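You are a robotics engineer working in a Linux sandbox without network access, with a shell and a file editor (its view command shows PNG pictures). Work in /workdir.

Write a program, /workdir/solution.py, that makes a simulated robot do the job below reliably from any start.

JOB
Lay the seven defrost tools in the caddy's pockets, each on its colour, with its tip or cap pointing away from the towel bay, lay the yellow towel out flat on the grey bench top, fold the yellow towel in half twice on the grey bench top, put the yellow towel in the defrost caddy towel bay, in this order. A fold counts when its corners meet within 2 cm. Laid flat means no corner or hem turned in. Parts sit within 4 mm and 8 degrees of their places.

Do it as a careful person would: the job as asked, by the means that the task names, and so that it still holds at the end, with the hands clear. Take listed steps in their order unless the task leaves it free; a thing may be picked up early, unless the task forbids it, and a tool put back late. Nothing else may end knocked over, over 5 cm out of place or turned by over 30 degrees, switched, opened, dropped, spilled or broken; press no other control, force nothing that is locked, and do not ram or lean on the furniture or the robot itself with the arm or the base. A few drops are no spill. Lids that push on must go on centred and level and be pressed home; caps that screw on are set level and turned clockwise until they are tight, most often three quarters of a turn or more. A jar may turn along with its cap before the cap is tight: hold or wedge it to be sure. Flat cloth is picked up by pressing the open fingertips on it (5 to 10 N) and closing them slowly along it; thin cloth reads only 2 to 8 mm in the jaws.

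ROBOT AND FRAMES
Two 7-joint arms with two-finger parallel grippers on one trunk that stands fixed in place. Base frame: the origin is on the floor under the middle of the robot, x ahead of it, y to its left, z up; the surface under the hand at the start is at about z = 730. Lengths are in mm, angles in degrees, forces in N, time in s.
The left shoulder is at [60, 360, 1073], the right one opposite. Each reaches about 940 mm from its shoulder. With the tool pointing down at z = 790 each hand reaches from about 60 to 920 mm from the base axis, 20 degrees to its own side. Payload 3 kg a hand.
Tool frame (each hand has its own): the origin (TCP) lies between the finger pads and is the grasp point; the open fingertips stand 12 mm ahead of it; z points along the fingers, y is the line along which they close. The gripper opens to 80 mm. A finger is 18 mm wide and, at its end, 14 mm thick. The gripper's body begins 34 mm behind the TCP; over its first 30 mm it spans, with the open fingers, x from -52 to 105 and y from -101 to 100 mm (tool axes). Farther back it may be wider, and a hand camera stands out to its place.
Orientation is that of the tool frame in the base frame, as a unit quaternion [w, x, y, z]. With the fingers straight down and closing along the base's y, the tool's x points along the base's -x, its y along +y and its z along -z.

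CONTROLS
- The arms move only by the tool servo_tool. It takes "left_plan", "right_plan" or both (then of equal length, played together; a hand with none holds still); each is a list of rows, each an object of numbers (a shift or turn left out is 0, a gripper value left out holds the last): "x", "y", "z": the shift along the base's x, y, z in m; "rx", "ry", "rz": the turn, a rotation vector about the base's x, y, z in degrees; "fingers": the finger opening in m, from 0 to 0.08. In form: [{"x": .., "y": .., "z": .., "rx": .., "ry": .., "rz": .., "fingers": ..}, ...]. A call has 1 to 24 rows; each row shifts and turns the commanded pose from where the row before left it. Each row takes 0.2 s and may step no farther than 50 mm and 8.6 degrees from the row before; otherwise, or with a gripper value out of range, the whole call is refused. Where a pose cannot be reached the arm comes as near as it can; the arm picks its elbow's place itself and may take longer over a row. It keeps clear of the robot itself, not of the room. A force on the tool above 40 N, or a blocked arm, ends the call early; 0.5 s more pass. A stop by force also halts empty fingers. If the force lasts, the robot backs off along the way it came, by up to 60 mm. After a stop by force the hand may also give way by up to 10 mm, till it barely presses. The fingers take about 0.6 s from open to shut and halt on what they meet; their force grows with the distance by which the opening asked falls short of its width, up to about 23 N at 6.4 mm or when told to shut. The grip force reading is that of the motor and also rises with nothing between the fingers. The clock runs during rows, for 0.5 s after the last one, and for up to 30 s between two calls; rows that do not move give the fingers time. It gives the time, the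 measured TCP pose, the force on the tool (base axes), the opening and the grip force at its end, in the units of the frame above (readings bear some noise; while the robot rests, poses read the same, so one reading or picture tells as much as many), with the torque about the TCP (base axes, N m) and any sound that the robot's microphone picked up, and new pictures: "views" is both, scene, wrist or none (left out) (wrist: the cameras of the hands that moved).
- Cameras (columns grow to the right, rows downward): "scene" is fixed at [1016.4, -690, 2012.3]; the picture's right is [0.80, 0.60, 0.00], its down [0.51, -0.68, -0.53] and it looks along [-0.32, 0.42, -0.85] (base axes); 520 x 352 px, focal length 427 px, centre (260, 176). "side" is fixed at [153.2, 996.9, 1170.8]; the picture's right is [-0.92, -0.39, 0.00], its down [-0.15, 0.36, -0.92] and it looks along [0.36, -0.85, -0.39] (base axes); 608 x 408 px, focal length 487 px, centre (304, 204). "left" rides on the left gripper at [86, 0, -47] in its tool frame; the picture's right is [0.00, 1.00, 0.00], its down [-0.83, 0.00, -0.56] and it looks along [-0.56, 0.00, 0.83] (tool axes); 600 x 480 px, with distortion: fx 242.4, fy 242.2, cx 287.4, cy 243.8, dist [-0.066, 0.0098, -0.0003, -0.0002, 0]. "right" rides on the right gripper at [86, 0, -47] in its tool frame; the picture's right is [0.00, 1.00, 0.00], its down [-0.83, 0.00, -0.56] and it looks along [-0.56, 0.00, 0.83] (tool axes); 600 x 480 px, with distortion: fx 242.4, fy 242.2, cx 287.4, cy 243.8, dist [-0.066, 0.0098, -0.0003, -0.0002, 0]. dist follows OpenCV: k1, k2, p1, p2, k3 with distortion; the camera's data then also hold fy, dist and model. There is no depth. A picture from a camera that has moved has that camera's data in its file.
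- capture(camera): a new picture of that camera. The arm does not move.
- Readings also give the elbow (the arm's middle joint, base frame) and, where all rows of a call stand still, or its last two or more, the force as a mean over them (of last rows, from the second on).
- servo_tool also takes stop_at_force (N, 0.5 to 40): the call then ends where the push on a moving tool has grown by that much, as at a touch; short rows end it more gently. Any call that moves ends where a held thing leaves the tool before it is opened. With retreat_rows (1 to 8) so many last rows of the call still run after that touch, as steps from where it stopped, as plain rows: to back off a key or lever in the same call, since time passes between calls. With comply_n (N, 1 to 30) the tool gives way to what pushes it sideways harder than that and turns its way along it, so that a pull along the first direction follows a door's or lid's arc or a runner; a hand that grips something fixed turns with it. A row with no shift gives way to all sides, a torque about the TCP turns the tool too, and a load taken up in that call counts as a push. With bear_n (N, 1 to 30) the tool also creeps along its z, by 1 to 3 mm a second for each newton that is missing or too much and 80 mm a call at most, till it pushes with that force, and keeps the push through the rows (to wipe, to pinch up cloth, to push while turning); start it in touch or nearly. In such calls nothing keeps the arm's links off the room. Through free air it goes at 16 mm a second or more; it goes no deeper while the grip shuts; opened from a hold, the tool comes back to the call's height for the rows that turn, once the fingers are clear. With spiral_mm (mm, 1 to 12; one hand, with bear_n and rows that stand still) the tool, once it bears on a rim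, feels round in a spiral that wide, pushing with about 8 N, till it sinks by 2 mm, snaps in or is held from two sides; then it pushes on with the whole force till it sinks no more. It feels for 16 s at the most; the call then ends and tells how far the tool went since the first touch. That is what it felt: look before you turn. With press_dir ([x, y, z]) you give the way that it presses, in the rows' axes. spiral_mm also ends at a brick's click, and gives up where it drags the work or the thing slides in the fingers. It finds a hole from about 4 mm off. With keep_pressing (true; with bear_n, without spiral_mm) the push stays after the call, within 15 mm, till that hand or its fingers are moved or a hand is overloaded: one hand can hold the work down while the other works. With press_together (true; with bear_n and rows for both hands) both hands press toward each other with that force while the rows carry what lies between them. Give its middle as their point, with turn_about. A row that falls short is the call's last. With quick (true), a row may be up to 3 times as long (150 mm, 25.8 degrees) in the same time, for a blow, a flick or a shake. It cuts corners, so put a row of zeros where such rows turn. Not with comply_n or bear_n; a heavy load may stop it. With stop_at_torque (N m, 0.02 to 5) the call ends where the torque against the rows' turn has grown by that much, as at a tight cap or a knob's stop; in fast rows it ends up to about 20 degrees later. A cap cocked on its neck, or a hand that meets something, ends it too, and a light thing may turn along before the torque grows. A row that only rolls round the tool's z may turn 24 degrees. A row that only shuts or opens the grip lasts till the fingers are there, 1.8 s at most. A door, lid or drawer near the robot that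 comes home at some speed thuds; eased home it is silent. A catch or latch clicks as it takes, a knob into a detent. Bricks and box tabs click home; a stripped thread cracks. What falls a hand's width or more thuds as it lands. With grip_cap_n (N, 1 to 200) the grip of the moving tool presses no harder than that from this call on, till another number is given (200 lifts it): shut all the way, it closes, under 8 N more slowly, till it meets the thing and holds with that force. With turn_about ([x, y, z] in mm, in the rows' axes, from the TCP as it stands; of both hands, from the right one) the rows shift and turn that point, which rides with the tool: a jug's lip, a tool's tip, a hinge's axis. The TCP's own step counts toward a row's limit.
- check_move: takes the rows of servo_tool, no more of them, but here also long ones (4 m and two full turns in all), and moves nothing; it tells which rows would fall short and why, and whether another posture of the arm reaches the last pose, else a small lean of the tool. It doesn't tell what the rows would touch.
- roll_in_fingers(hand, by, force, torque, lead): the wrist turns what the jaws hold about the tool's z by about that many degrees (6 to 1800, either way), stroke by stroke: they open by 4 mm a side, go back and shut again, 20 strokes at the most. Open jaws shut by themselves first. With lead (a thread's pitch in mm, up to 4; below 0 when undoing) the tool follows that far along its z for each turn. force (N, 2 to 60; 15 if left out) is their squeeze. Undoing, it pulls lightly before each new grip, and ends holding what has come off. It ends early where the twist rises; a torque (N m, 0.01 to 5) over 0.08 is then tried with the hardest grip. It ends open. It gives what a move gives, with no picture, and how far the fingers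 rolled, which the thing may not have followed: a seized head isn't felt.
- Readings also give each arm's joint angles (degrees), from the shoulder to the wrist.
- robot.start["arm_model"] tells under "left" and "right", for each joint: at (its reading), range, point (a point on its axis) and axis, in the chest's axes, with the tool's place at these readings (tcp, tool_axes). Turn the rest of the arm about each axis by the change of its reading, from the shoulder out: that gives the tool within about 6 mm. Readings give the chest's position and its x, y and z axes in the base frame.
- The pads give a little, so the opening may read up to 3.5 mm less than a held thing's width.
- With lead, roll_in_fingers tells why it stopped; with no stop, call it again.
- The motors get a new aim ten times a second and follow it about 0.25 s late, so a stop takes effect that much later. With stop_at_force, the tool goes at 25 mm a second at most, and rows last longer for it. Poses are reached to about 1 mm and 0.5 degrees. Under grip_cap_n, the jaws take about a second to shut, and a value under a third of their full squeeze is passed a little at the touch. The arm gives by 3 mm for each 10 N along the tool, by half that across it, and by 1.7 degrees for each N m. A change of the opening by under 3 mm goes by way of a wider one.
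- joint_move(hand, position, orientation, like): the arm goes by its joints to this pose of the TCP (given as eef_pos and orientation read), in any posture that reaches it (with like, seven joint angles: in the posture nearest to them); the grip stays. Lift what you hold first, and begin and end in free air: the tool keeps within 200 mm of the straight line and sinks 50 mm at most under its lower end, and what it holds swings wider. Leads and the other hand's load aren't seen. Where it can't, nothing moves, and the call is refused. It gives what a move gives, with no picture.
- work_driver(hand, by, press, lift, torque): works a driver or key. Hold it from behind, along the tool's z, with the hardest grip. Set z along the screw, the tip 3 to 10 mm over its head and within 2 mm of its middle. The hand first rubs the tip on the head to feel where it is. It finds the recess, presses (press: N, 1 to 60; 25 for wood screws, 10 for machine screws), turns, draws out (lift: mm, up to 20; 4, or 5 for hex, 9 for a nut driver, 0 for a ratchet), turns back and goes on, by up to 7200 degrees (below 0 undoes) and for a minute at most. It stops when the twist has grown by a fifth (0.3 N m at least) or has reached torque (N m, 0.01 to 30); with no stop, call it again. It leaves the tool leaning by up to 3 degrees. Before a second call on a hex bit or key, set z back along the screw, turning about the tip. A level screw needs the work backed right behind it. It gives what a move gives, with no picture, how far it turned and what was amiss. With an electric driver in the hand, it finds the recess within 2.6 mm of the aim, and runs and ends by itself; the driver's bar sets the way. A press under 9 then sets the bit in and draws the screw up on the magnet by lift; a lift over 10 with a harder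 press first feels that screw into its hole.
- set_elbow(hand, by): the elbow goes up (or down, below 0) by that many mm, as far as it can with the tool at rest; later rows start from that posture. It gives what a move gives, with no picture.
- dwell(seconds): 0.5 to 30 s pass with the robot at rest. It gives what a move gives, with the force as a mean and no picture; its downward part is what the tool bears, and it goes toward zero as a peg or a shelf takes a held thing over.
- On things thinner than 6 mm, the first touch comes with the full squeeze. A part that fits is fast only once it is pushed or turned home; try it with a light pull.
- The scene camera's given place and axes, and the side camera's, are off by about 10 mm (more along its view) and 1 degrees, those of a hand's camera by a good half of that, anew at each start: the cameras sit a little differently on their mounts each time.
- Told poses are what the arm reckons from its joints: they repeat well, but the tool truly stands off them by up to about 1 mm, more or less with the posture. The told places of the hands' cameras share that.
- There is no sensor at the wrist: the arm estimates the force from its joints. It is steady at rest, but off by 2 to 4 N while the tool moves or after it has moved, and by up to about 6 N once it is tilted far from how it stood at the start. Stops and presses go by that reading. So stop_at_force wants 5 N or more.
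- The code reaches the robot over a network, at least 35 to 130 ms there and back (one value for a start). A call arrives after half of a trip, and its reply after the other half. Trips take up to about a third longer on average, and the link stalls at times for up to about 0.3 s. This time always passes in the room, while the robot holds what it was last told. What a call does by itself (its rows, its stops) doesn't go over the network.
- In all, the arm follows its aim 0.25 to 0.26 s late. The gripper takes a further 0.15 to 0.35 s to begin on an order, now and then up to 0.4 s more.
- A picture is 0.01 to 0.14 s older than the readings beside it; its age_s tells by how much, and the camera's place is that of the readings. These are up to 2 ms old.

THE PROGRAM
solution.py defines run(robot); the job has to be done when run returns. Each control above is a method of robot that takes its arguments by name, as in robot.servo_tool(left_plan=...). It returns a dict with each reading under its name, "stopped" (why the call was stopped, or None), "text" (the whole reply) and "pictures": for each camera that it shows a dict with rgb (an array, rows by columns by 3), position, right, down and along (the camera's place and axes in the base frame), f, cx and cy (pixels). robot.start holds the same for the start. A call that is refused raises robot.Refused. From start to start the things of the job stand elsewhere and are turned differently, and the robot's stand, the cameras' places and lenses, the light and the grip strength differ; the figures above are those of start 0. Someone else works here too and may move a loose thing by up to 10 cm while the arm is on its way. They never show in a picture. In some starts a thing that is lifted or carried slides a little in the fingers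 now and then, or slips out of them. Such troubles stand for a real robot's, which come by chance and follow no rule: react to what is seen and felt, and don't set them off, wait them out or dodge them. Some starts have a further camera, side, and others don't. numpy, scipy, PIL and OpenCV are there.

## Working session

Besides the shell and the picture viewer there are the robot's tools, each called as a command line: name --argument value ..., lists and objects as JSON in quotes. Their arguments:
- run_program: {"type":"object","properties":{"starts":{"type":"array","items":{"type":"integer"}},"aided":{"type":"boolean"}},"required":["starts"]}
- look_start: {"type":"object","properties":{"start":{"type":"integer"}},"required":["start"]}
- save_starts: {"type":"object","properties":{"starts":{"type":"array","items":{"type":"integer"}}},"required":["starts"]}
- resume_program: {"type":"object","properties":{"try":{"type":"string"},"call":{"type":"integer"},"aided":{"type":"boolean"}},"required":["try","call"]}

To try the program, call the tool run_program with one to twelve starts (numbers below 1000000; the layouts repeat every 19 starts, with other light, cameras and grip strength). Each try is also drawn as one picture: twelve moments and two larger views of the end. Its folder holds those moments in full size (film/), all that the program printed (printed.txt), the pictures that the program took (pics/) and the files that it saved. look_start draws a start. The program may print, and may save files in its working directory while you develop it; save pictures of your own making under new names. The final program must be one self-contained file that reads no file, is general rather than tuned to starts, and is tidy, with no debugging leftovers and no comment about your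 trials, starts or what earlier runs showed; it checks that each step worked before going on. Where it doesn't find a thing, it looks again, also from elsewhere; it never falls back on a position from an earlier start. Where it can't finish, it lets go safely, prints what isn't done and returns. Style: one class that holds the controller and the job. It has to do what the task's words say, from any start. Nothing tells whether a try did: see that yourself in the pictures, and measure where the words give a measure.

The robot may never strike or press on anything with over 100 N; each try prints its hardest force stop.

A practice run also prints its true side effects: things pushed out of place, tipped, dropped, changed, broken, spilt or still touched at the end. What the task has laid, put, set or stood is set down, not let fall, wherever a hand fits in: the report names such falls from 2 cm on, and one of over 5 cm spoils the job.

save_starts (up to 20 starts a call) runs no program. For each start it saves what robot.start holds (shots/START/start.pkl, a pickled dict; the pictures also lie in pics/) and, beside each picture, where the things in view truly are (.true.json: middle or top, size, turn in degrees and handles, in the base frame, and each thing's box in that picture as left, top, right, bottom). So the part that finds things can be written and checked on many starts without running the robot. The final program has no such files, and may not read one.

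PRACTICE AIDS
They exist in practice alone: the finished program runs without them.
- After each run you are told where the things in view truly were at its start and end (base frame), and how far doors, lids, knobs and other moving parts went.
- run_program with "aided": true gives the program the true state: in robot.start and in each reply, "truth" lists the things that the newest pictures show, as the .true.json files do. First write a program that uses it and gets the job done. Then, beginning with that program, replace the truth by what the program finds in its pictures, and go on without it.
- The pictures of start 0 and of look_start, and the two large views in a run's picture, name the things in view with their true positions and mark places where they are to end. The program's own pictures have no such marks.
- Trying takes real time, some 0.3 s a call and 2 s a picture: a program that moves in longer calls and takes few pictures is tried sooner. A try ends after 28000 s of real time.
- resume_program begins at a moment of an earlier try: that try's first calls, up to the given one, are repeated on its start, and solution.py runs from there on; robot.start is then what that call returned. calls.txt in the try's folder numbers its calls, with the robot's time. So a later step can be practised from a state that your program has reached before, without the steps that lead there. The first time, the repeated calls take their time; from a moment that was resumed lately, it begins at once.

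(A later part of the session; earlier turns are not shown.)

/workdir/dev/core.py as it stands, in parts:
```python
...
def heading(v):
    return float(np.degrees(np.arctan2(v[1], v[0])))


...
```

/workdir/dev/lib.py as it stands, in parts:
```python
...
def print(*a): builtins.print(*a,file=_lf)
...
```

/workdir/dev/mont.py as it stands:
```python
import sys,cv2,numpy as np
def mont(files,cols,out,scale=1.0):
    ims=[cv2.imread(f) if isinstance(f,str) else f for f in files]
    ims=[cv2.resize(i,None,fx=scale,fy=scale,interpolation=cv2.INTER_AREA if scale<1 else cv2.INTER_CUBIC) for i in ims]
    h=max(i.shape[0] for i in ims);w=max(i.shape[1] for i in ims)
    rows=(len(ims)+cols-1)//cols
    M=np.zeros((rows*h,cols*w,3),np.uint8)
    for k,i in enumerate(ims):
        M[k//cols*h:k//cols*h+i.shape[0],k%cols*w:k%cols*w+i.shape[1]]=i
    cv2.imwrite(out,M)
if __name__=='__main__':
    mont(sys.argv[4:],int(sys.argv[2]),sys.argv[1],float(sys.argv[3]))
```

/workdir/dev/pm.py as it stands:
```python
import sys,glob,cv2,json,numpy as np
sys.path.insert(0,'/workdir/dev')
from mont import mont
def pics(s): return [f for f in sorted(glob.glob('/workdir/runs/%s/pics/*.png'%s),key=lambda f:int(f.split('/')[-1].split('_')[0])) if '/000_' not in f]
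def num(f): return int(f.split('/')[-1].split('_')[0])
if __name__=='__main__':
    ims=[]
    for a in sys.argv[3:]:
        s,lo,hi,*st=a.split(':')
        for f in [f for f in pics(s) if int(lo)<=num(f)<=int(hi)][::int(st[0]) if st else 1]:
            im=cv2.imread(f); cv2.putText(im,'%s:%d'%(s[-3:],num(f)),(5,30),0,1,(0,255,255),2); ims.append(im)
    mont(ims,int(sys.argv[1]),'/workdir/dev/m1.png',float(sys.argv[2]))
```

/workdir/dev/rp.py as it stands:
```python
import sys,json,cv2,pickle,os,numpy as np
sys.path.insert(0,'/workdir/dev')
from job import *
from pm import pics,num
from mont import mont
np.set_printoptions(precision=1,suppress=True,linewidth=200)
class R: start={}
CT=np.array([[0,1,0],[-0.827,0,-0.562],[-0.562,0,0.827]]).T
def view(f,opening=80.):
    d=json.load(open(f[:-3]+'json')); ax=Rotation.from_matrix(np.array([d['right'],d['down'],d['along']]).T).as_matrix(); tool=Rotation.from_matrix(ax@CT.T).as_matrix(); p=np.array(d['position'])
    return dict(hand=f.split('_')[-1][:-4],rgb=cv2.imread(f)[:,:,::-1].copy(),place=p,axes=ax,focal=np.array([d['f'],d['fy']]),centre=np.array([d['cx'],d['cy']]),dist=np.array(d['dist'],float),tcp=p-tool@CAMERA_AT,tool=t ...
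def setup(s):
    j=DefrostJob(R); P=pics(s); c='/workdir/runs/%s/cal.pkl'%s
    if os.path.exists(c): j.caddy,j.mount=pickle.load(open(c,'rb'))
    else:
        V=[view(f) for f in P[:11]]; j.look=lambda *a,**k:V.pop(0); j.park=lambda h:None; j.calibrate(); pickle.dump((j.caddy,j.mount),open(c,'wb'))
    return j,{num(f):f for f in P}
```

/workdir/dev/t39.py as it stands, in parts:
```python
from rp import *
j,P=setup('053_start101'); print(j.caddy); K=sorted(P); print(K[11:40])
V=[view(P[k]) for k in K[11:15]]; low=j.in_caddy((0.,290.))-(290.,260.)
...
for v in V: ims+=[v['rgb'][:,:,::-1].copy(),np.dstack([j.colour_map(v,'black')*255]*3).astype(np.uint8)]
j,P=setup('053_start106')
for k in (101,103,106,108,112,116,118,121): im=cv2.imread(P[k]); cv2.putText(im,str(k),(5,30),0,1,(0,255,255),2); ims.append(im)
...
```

View /workdir/dev/m2.png

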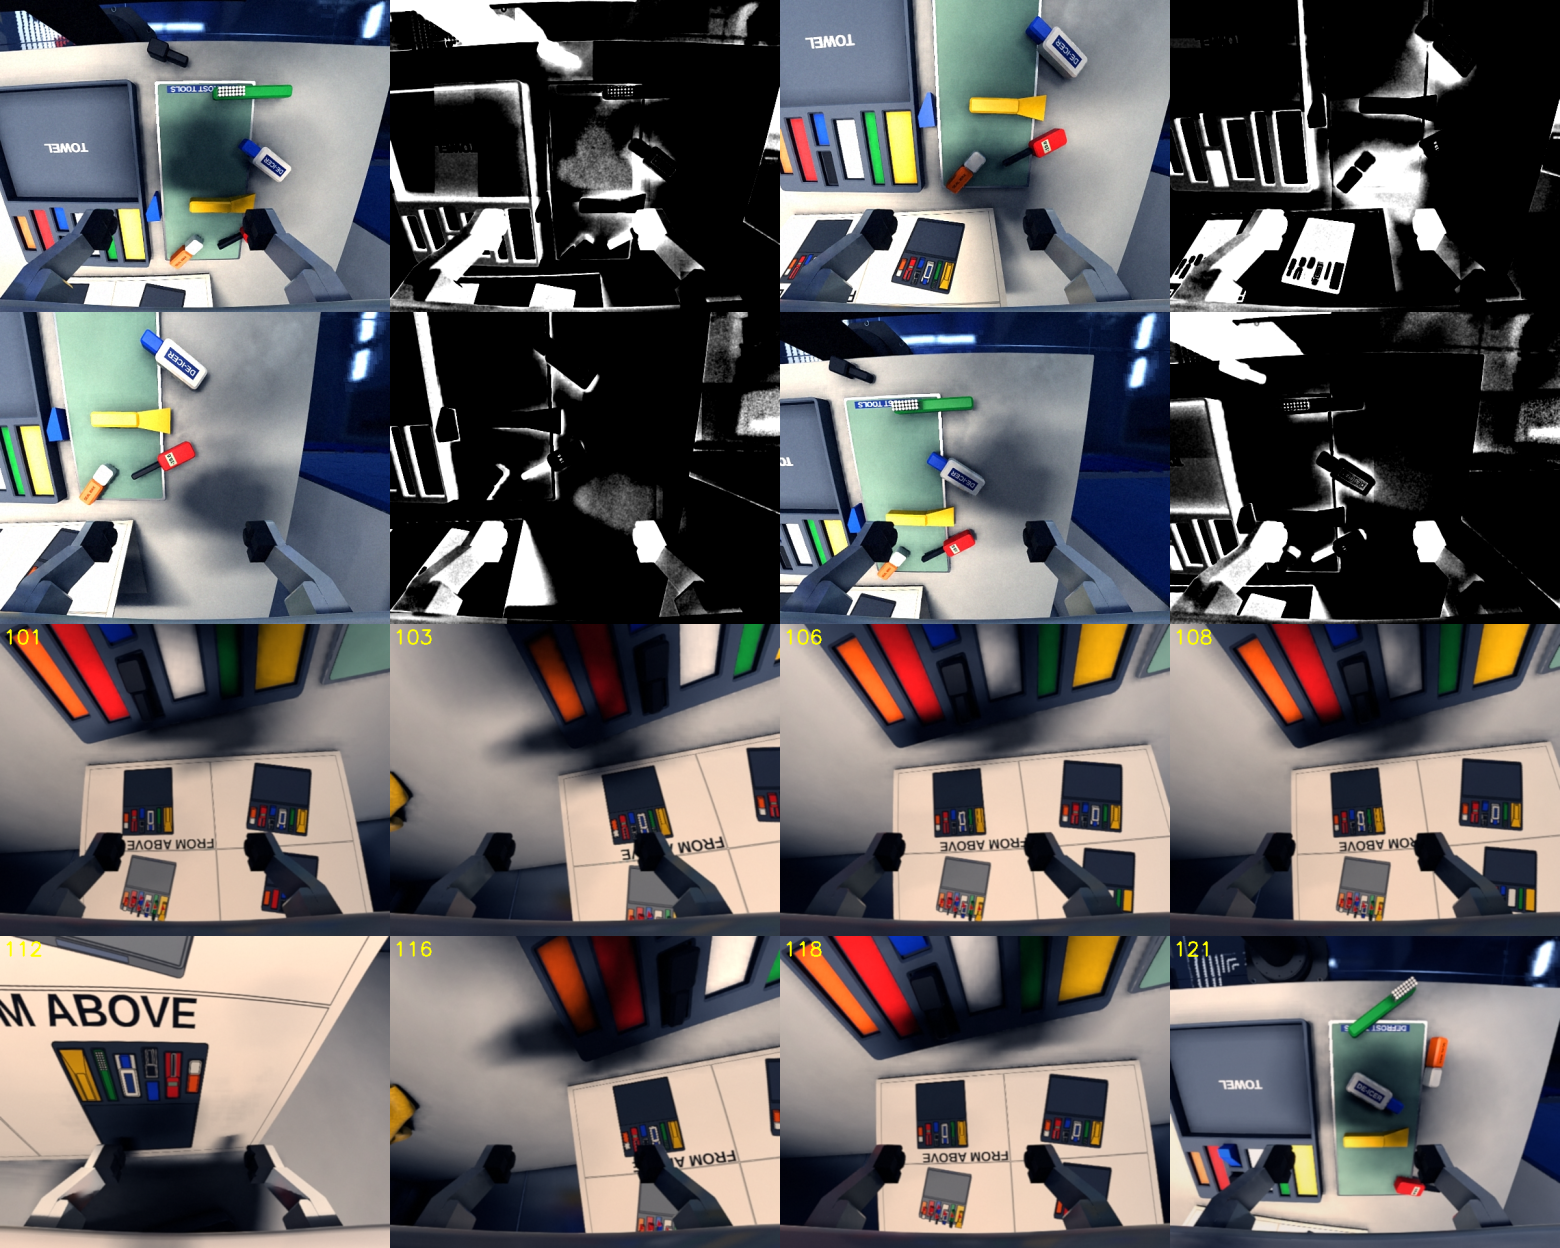

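```bash
cd /workdir/dev; cat > t40.py <<'E'
from rp import *
ims=[]
j,P=setup('053_start106')
for k in [k for k in sorted(P) if 43<=k<=118]:
    v=view(P[k]); im=cv2.imread(P[k]); im=(255*(im/255.)**0.55).astype(np.uint8); cv2.putText(im,str(k),(5,460),0,1,(0,255,255),2); ims.append(im); print(k,v['tcp'],round(heading(-v['tool'][:,0])),end='; ')
j,P=setup('053_start101'); K=sorted(P); print(); print(K[38:70])
for k in K:
    v=view(P[k])
    if 150<k<215: print(k,v['tcp'],round(heading(-v['tool'][:,0])),end='; ')
mont(ims,6,'/workdir/dev/m2.png',0.5)
E
python3 t40.py
```

```text
43 [768.  472.1 844.7] 9; 45 [775.4 323.5 845. ] -3; 48 [725.4 386.7 803.1] 84; 55 [687.1 200.6 816.2] 0; 64 [768.9 533.1 845.1] 13; 66 [717.5 673.2 845.2] 26; 69 [708.2 602.1 795.6] -117; 77 [749.3 200.1 816.4] 0; 79 [768.6 125.4 858.7] -18; 81 [801.4 266.1 859. ] -7; 84 [743.3 178.2 816.8] 16; 91 [751.5 200.1 818.4] 0; 95 [763.8  64.5 858.2] -23; 98 [792.5 204.5 867.2] -12; 101 [815.2 173.6 902.9] -14; 103 [794.7  46.1 894.5] -23; 106 [803.  133.8 902.9] -17; 108 [800.4 123.  902.9] -18; 112 [862.2  70.9 803.3] 176; 116 [782.5  35.6 884.1] -24; 118 [801.8 158.5 891.4] -15; 
[160, 162, 164, 167, 169, 181, 183, 185, 188, 190, 203, 205, 207, 220, 222, 224, 230, 238, 240, 243, 245, 247, 249, 252, 254, 256, 258, 261, 263, 265, 267, 270]
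152 [579.8 335.9 815.2] 1; 160 [581.7 246.8 832.5] -12; 162 [591.3 407.2 832.9] 5; 164 [593.3 219.2 832.3] -15; 167 [578.4 435.3 832.6] 8; 169 [523.6 322.5 796.7] -85; 181 [496.7 208.7 833. ] -19; 183 [417.5  66.4 832.4] -39; 185 [556.3 143.8 832.5] -23; 188 [357.4 127.8 832.1] -38; 190 [421.3 168.1 799.5] -180; 203 [500.2 209.9 832.3] -19; 205 [421.1  67.5 832.3] -39; 207 [406.4 160.6 801.2] -91; 
```

View /workdir/dev/m2.png

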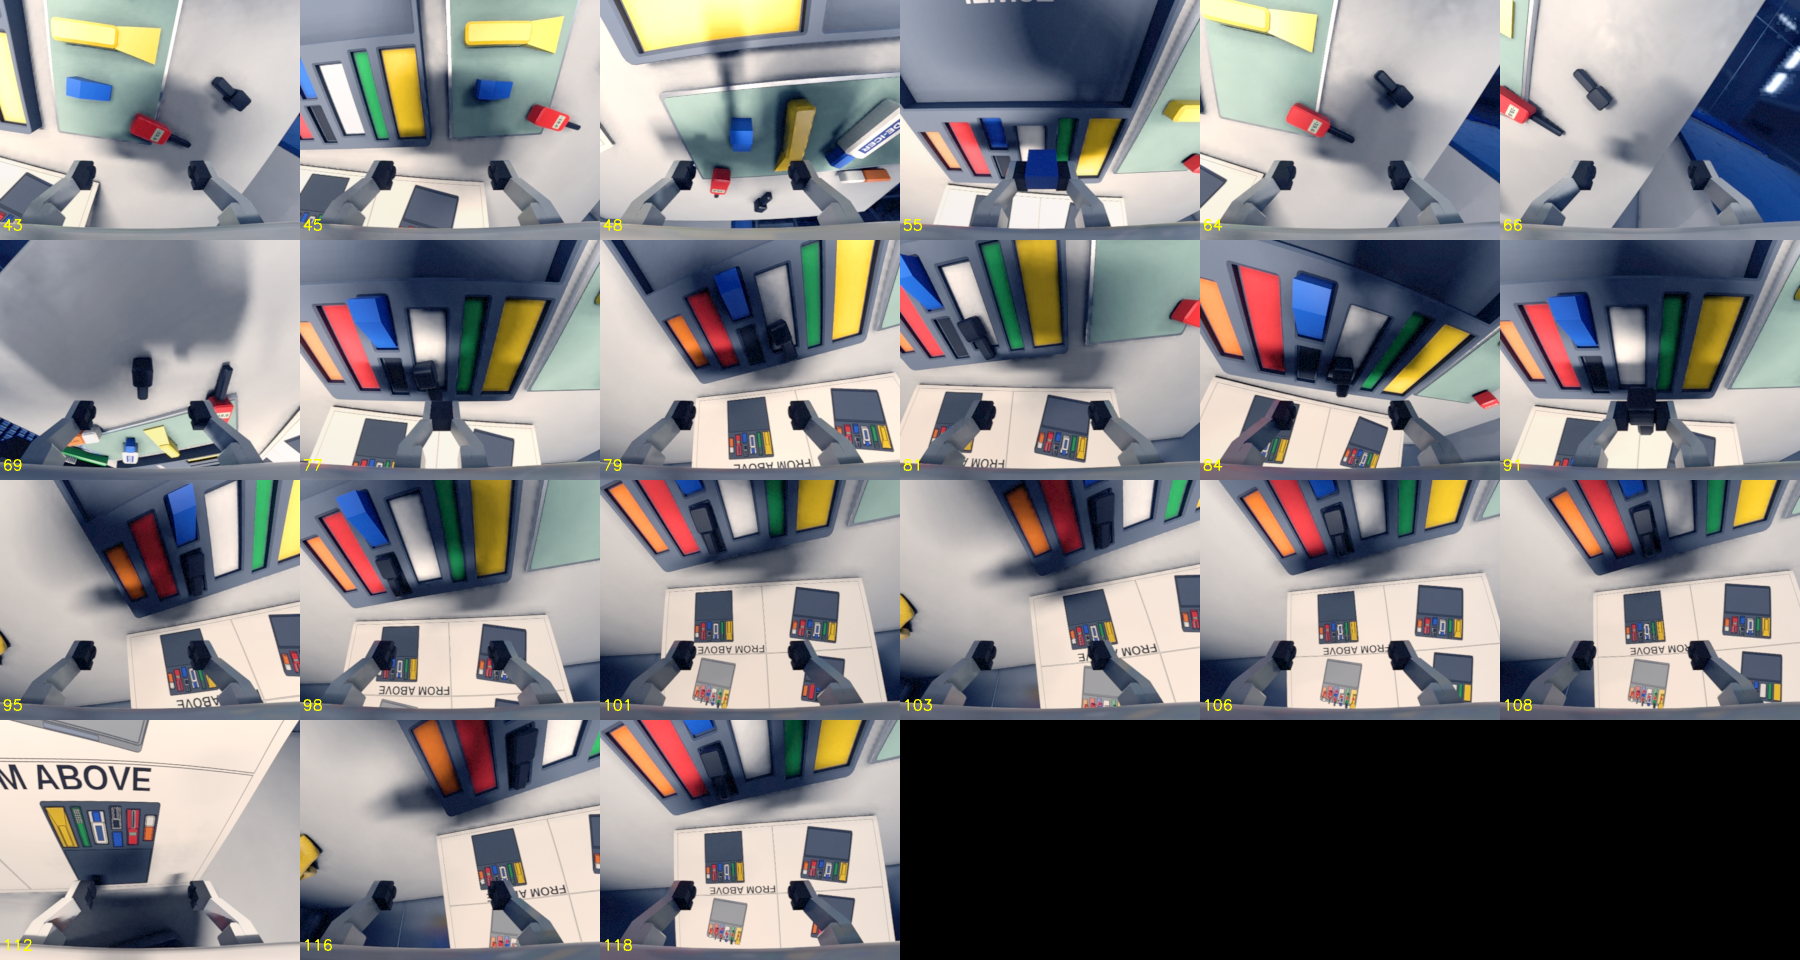

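View /workdir/dev/m1.png

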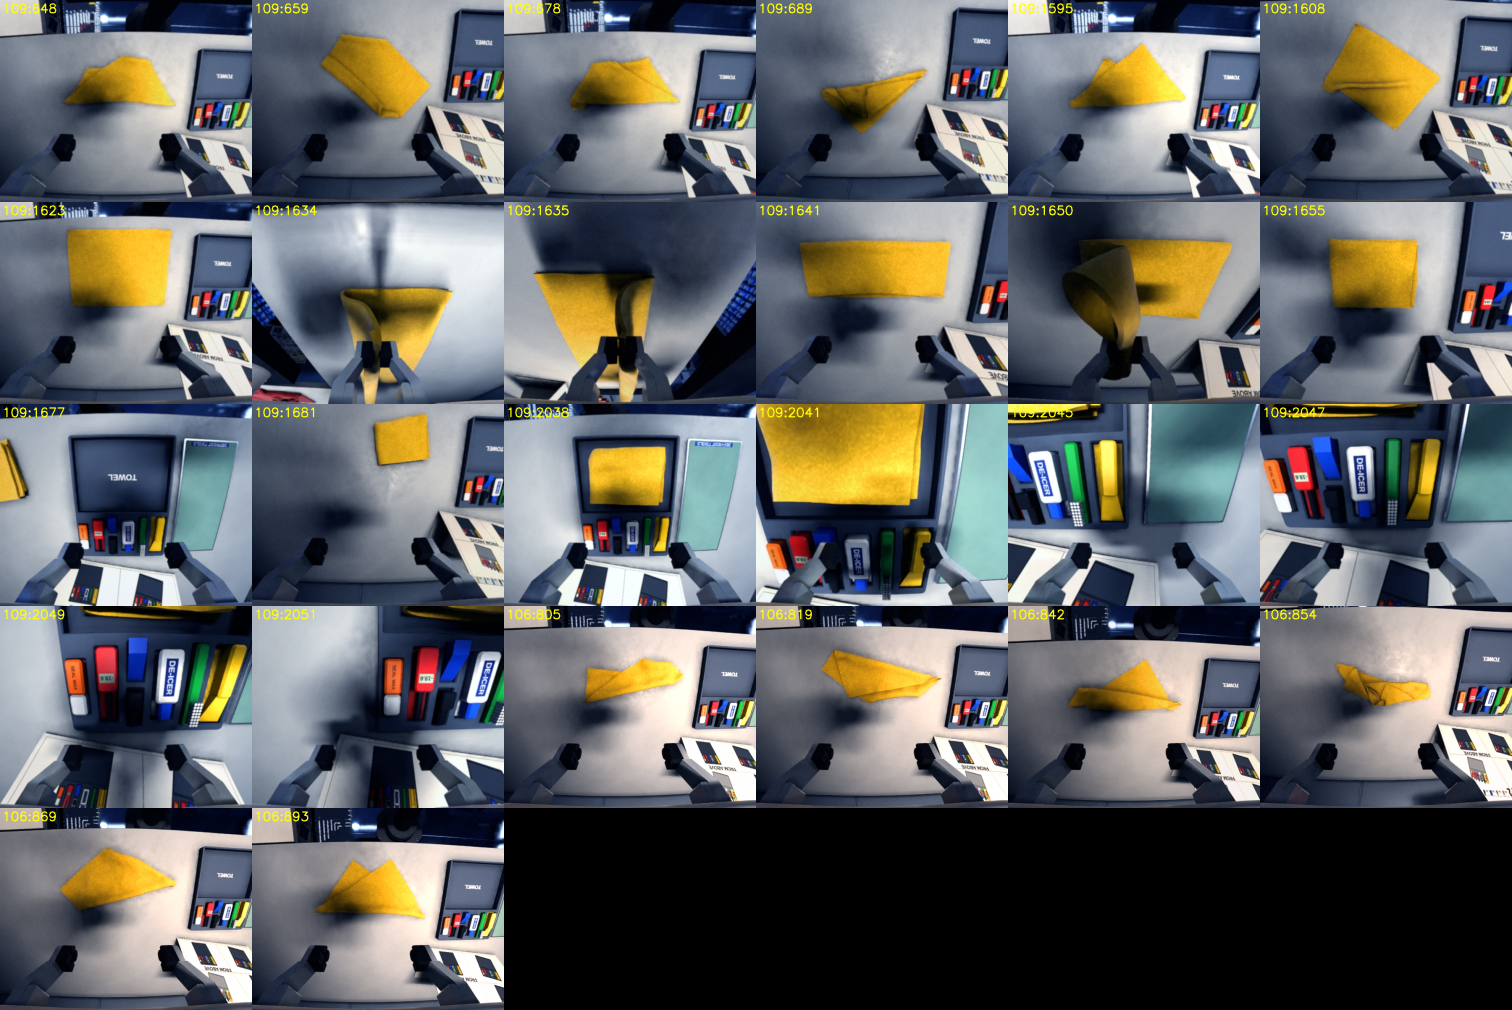

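```bash
cd /workdir/dev; wc -l *.py | tail -60 | grep -E "core|init|see|tools|cloth|fold|main"; cat seetools.py
```

```text
    22 main.py
   110 see.py
   222 seetools.py
   210 seetools_028.py
   356 tools.py
   332 tools_028.py
   253 tools_old.py
    # ----------------------------------------------------- seeing the tools

    def colour_map(self, view, colour):
        """How surely each pixel has this colour, from 0 to 1; "clear" marks what the hand does not cover."""
        maps = view.setdefault("maps", {})
        if not maps:
            rgb = maps["rgb"] = cv2.GaussianBlur(view["rgb"].astype(np.float32), (0, 0), 0.7)
            maps["hue"], _, maps["value"] = cv2.split(cv2.cvtColor(rgb, cv2.COLOR_RGB2HSV))
            maps["saturation"] = (maps["value"] - rgb.min(2)) / (maps["value"] + 8.0)
            maps["clear"] = (self.unblocked(view) > 0).astype(np.float32)
        if colour not in maps:
            value, saturation = maps["value"], maps["saturation"]
            chroma = value * saturation
            if colour in HUES:
                hue, stray, least = HUES[colour]
                terms = [(stray - np.abs(wrap(maps["hue"] - hue))) / 8.0, (value - 12.0) / 10.0,
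                         np.maximum((saturation - least) / 0.16, (chroma - 85.0) / 30.0)]
            elif colour == "black":
                ground = cv2.morphologyEx(value, cv2.MORPH_CLOSE, np.ones((101, 101), np.uint8))
                terms = [(0.42 + ground / 2500.0 - value / (ground + 4.0)) / 0.24, (32.0 + 0.06 * value - chroma) / 16.0]
            elif colour == "textured":
                pale = maps["rgb"].min(2)
                ripple = cv2.GaussianBlur(np.abs(pale - cv2.medianBlur(pale.astype(np.uint8), 7)), (0, 0), 2.0)
                terms = [ripple / (cv2.GaussianBlur(value, (0, 0), 2.0) + 20.0) / 0.035 - 1.0]
            elif colour == "lettered":
                smooth = cv2.GaussianBlur(value, (0, 0), 0.7)
                ground = cv2.morphologyEx(smooth, cv2.MORPH_CLOSE, np.ones((9, 9), np.uint8))
                terms = [cv2.GaussianBlur((ground - smooth) / (ground + 10.0), (0, 0), 2.0) / 0.02 - 1.0]
            else:
                limit = 14.0 + 0.12 * value + 28.0 * np.clip(1.5 - np.abs(maps["hue"] - 215.0) / 30.0, 0.0, 1.0)
                terms = [(limit - chroma) / 16.0, (value - 30.0) / 30.0]
            maps[colour] = np.prod([np.clip(0.5 + term, 0.0, 1.0) for term in terms], axis=0)
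        return maps[colour]

    def draw_tool(self, view, name, pose):
        """An image that numbers the tool's parts from 1 where they show, and each part's outline as corners and pixels."""
        place, rotation = pose
        shapes = [corners for _, corners in SHAPES[name]]
        eye = (self.camera(view)[0] - place) @ rotation
        body = shapes[0].max(0) - 0.1
        order = [1] + [2 * np.any((part.min(0) > body) & (eye > part.min(0))) for part in shapes[1:]]
        pixels = self.project(view, CORNERS[name] @ rotation.T + place).astype(np.float32)
        pixels = np.split(pixels, np.cumsum([len(part) for part in shapes]))
        image, outlines = np.zeros(view["rgb"].shape[:2], np.uint8), {}
        for index in np.argsort(order, kind="stable"):
            hull = cv2.convexHull(pixels[index], returnPoints=False)[:, 0]
            cv2.fillConvexPoly(image, np.round(8 * pixels[index][hull]).astype(np.int32), int(index) + 1, shift=3)
            outlines[index] = (shapes[index][hull], pixels[index][hull])
        return image, outlines

    def colour_match(self, views, name, pose):
        """How well the colours agree inside the tool's outline: as a sum over the pixels, and as a share of them."""
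        total, hits, count = 0.0, 0.0, 1.0
        for view in views:
            image, _ = self.draw_tool(view, name, pose)
            x, y, width, height = cv2.boundingRect(image)
            window = np.s_[y:y + height, x:x + width]
            for number, (colour, _) in enumerate(SHAPES[name], 1):
                inside = (image[window] == number) * self.colour_map(view, "clear")[window]
                inside *= 4.0 if colour == "lettered" else 1.0
                found = (inside * self.colour_map(view, colour)[window]).sum()
                total += found - inside.sum() * (0.75 if colour == "white" else 0.4)
                hits, count = hits + found, count + inside.sum()
        return total, hits / count

    def tool_edges(self, view, name, pose, reach):
        """Points on the tool's outline, the directions across it, how far off the picture's edge lies and how clear it is."""
        image, outlines = self.draw_tool(view, name, pose)
        colours = np.array([""] + [colour for colour, _ in SHAPES[name]])
        steps = np.arange(-reach - 3.0, reach + 3.01, 0.5)
        found = [(np.zeros((0, 3)), np.zeros((0, 2)), np.zeros(0), np.zeros(0))]
        for index, (corners, pixels) in outlines.items():
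            sides = np.roll(pixels, -1, 0) - pixels
            lengths = np.maximum(np.linalg.norm(sides, axis=1), 1e-3)
            marks = np.interp(np.arange(0.0, min(lengths.sum(), 2000.0), 3.0), np.append(0.0, np.cumsum(lengths)),
                              np.arange(len(sides) + 1))
            side = np.minimum(marks.astype(int), len(sides) - 1)
            points = corners[side] + (marks - side)[:, None] * (np.roll(corners, -1, 0) - corners)[side]
            across = (sides[:, ::-1] * (1.0, -1.0) / lengths[:, None])[side]
            centres = self.project(view, points @ pose[1].T + pose[0])
            lines = (centres[:, None] + steps[:, None] * across[:, None]).astype(np.float32)

            def sample(picture, mode=cv2.INTER_LINEAR):
                return cv2.remap(picture, lines[..., 0], lines[..., 1], mode)

            colour, middle = colours[index + 1], len(steps) // 2
            numbers = sample(image, cv2.INTER_NEAREST)
            shown = (numbers[:, middle - 3] == index + 1) & (colours[numbers[:, middle + 4]] != colour)
            shown &= (sample(self.colour_map(view, "clear")).min(1) > 0.5) & (colour != "lettered")
            if colour == "black":
                shown &= ~self.in_pocket(self.on_plane(view, lines[:, middle + 4], RIM), name, POCKET_MARGIN + 0.5)
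            own = sample(self.colour_map(view, colours[1] if colour == "textured" else colour))
            rgb = np.sqrt(sample(self.colour_map(view, "rgb")) + 8.0)
            slope = np.linalg.norm(rgb[:, 8:-4] - rgb[:, 4:-8], axis=2)
            inner, outer = own[:, :-12], own[:, 12:]
            if colour == "textured":
                shown &= numbers[:, middle + 4] == 1
                clarity = slope * np.maximum(outer - inner, 0.0) ** 0.5
            elif colour == "white":
                clarity = slope * inner
            elif colour == "black":
                clarity = np.maximum((rgb[:, 8:-4] - rgb[:, 4:-8]).sum(2), 0.0) * 0.6 * inner ** 0.5
            else:
                clarity = slope * np.maximum(inner - outer, 0.0) ** 0.5
            best = (clarity * (1.0 - 0.3 * (steps[6:-6] / reach) ** 2)).argmax(1)
            rows, near = np.arange(len(best))[:, None], np.clip(best[:, None] + np.arange(-2, 3), 0, slope.shape[1] - 1)
            offsets = (steps[6:-6][near] * slope[rows, near] ** 3).sum(1) / (slope[rows, near] ** 3 + 1e-9).sum(1)
            clarity = np.clip(clarity[rows[:, 0], best] - 0.25, 0.0, 1.0)
            found.append((points[shown], across[shown], offsets[shown], clarity[shown]))
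        return [np.concatenate(column) for column in zip(*found)]

    def fit_tool(self, views, name, pose, reaches=(10.0, 7.0, 5.0, 3.0, 2.0), spread=(20.0, 20.0, 8.0, 8.0, 8.0, 20.0)):
        """Moves a pose till the tool's outline lies on the edges in the views; also gives the share of it that does.

        The spread says how far the pose may be off: shifts along and turns about the tool's axes.
        """
        def shifted(base, change):
            return base[0] + base[1] @ change[:3], base[1] @ Rotation.from_rotvec(change[3:], degrees=True).as_matrix()

        total, stiffness, share = np.zeros(6), 25.0 / np.square(spread), 0.0
        for reach in reaches:
            poses = [shifted(pose, change) for change in np.eye(7, 6, -1) * 0.1]
            slopes, offsets, clarity = [], [], []
            for view in views:
                points, across, *edges = self.tool_edges(view, name, pose, reach)
                pixels = self.project(view, np.array([points @ rotation.T + place for place, rotation in poses]))
                slopes.append(((pixels[1:] - pixels[0]) * across).sum(2).T / 0.1)
                offsets.append(edges[0])
                clarity.append(edges[1])
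            slopes, offsets, clarity = (np.concatenate(column) for column in (slopes, offsets, clarity))
            if clarity.sum() < 10.0:
                return pose, 0.0
            change = np.zeros(6)
            for scale in (reach, reach / 2, max(reach / 4, 0.8), max(reach / 6, 0.8)):
                weights = clarity / (1.0 + ((offsets - slopes @ change) / scale) ** 2)
                change = np.linalg.solve((slopes.T * weights) @ slopes + np.diag(stiffness),
                                         (slopes.T * weights) @ offsets - stiffness * total)
            pose, total = shifted(pose, change), total + change
            share = float(np.mean(clarity * np.exp(-0.5 * (offsets - slopes @ change) ** 2)))
        return pose, share

    def colour_patches(self, views, colour, low, size, floor, hidden):
        """Middles of the patches of a colour on which the views agree for tools at this level, likeliest first."""
        hits, seen, scale = 0.0, 0.0, 2.0
        for view in views:
            clear = self.colour_map(view, "clear")
            free = np.prod([clear] + [cv2.dilate(self.draw_tool(view, *tool)[0], np.ones((7, 7), np.uint8)) == 0
                                      for tool in hidden], axis=0).astype(np.float32)
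            both = self.from_above(view, np.dstack([self.colour_map(view, colour) * free, clear]), low, size, scale, floor + 17)
            hits, seen = hits + both[..., 0], seen + both[..., 1]
        evidence = cv2.GaussianBlur(hits / np.maximum(seen, min(len(views), 2.0)), (0, 0), 1.2)
        count, labels = cv2.connectedComponents((evidence > 0.56).astype(np.uint8))
        patches = []
        for cells in (np.argwhere(labels == label) for label in range(1, count)):
            middle, sides, _ = cv2.minAreaRect(cells.astype(np.float32))
            if len(cells) >= 20 and max(sides) * scale < 170.0:
                middle = low + scale * np.array(middle)
                patches.append((self.over_pockets(middle), -min(len(cells), 200), -evidence[tuple(cells.T)].mean(), middle))
        return [patch[-1] for patch in sorted(patches, key=lambda patch: patch[:3])]

    def in_pocket(self, points, name, margin):
        x, y, length, width, _ = POCKETS[name]
        return np.all(np.abs(self.from_caddy(points[:, :2]) - (x, y)) < np.array([length, width]) / 2 + margin, axis=1)

    def over_pockets(self, xy):
        x, y = self.from_caddy(xy[:2])
        return bool(30.0 < x < 170.0 and abs(y) < 132.0)

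    @staticmethod
    def middle_of(name, pose=(np.zeros(3), np.eye(3))):
        return pose[0] + pose[1][:, 2] * SHAPES[name][0][1][:, 2].max() / 2

    def pose_at(self, views, name, patch, floor, thorough):
        """The tool's likeliest pose at a patch of its colour, and a score for it, which is over 1 for a clear sight."""
        floor = max(floor, POCKET_FLOOR) if self.over_pockets(patch) else floor
        level, anchor = max(floor, BENCH + 4.0) + self.middle_of(name)[2], SOUGHT[name][1]

        def slid(yaw, roll=0, pitch=0):
            rotation = turn("z", yaw) @ turn("y", pitch) @ turn("x", roll)
            poses = [(at(patch - (anchor + shift) * toward(yaw), level) - rotation @ self.middle_of(name), rotation)
                     for shift in (-21.0, -10.0, 0.0, 10.0)]
            return max(((self.colour_match(views, name, pose)[0], pose) for pose in poses), key=lambda found: found[0])

        matches = {yaw: slid(yaw)[0] for yaw in range(0, 360, 15)}
        first = max(matches, key=matches.get)
        yaws = [first, max((yaw for yaw in matches if abs(wrap(yaw - first)) > 140), key=matches.get)]
        if thorough:
            shares = {yaw: self.fit_tool(views, name, slid(yaw, 180)[1], (14.0, 10.0, 6.0, 3.0))[1] for yaw in matches}
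            yaws = {*yaws, *sorted(shares, key=shares.get)[-3:]}
        fits = []
        for yaw in yaws:
            for rest in ((0, 0), (90, 0), (-90, 0), (180, UPTURNED_PITCH.get(name, 0))):
                pose = slid(yaw, *rest)[1]
                for reaches in ((14.0, 10.0, 8.0),) * thorough + ((12.0, 9.0, 6.0), (5.0, 3.0, 2.0)):
                    pose, share = self.fit_tool(views, name, pose, reaches)
                tilt, (total, agreement) = angle_between(pose[1][:, 2], UP), self.colour_match(views, name, pose)
                lowest = (CORNERS[name] @ pose[1][2]).min() + pose[0][2]
                if total > 0 and abs(pose[1][2, 0]) < 0.68 and min(floor, POCKET_FLOOR) - 7.0 < lowest < RIM + 26.0:
                    as_before = name in self.tools and np.trace(pose[1].T @ self.tools[name][1]) > 2.6
                    fits.append((pose, share + agreement - 0.4 - 0.03 * round(tilt / 90.0) + 0.03 * as_before, total))
        most = max((total for _, _, total in fits), default=1.0)
        return max(((pose, score + 0.5 * (total / most - 1.0)) for pose, score, total in fits), key=lambda fit: fit[1],
                   default=(None, 0.0))

    def find_tool(self, views, name, low, size, dismissed=()):
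        """Searches a part of the bench in these views, a second time if the sight is not clear; gives the pose or None."""
        colour = SOUGHT[name][0]
        hidden = [(other, pose) for other, pose in self.tools.items()
                  if other != name and any(colour == part[0] for part in SHAPES[other])]
        patches = [(patch, floor) for floor in (BENCH, RIM + 4.0)
                   for patch in self.colour_patches(views, colour, np.asarray(low, float), size, floor, hidden)[:5]]
        best, least = None, 0.0
        for thorough in (False, True):
            for patch, floor in patches if least < 1.12 else ():
                pose, score = self.pose_at(views, name, patch, floor, thorough)
                if pose is None or any(np.linalg.norm(pose[0][:2] - place) < 25.0 for place in dismissed):
                    continue
                if score > max(least, 0.8 + 0.12 * self.over_pockets(patch) + 0.1 * thorough):
                    best, least = pose, score
                if least > 1.2:
                    break
        return best
```

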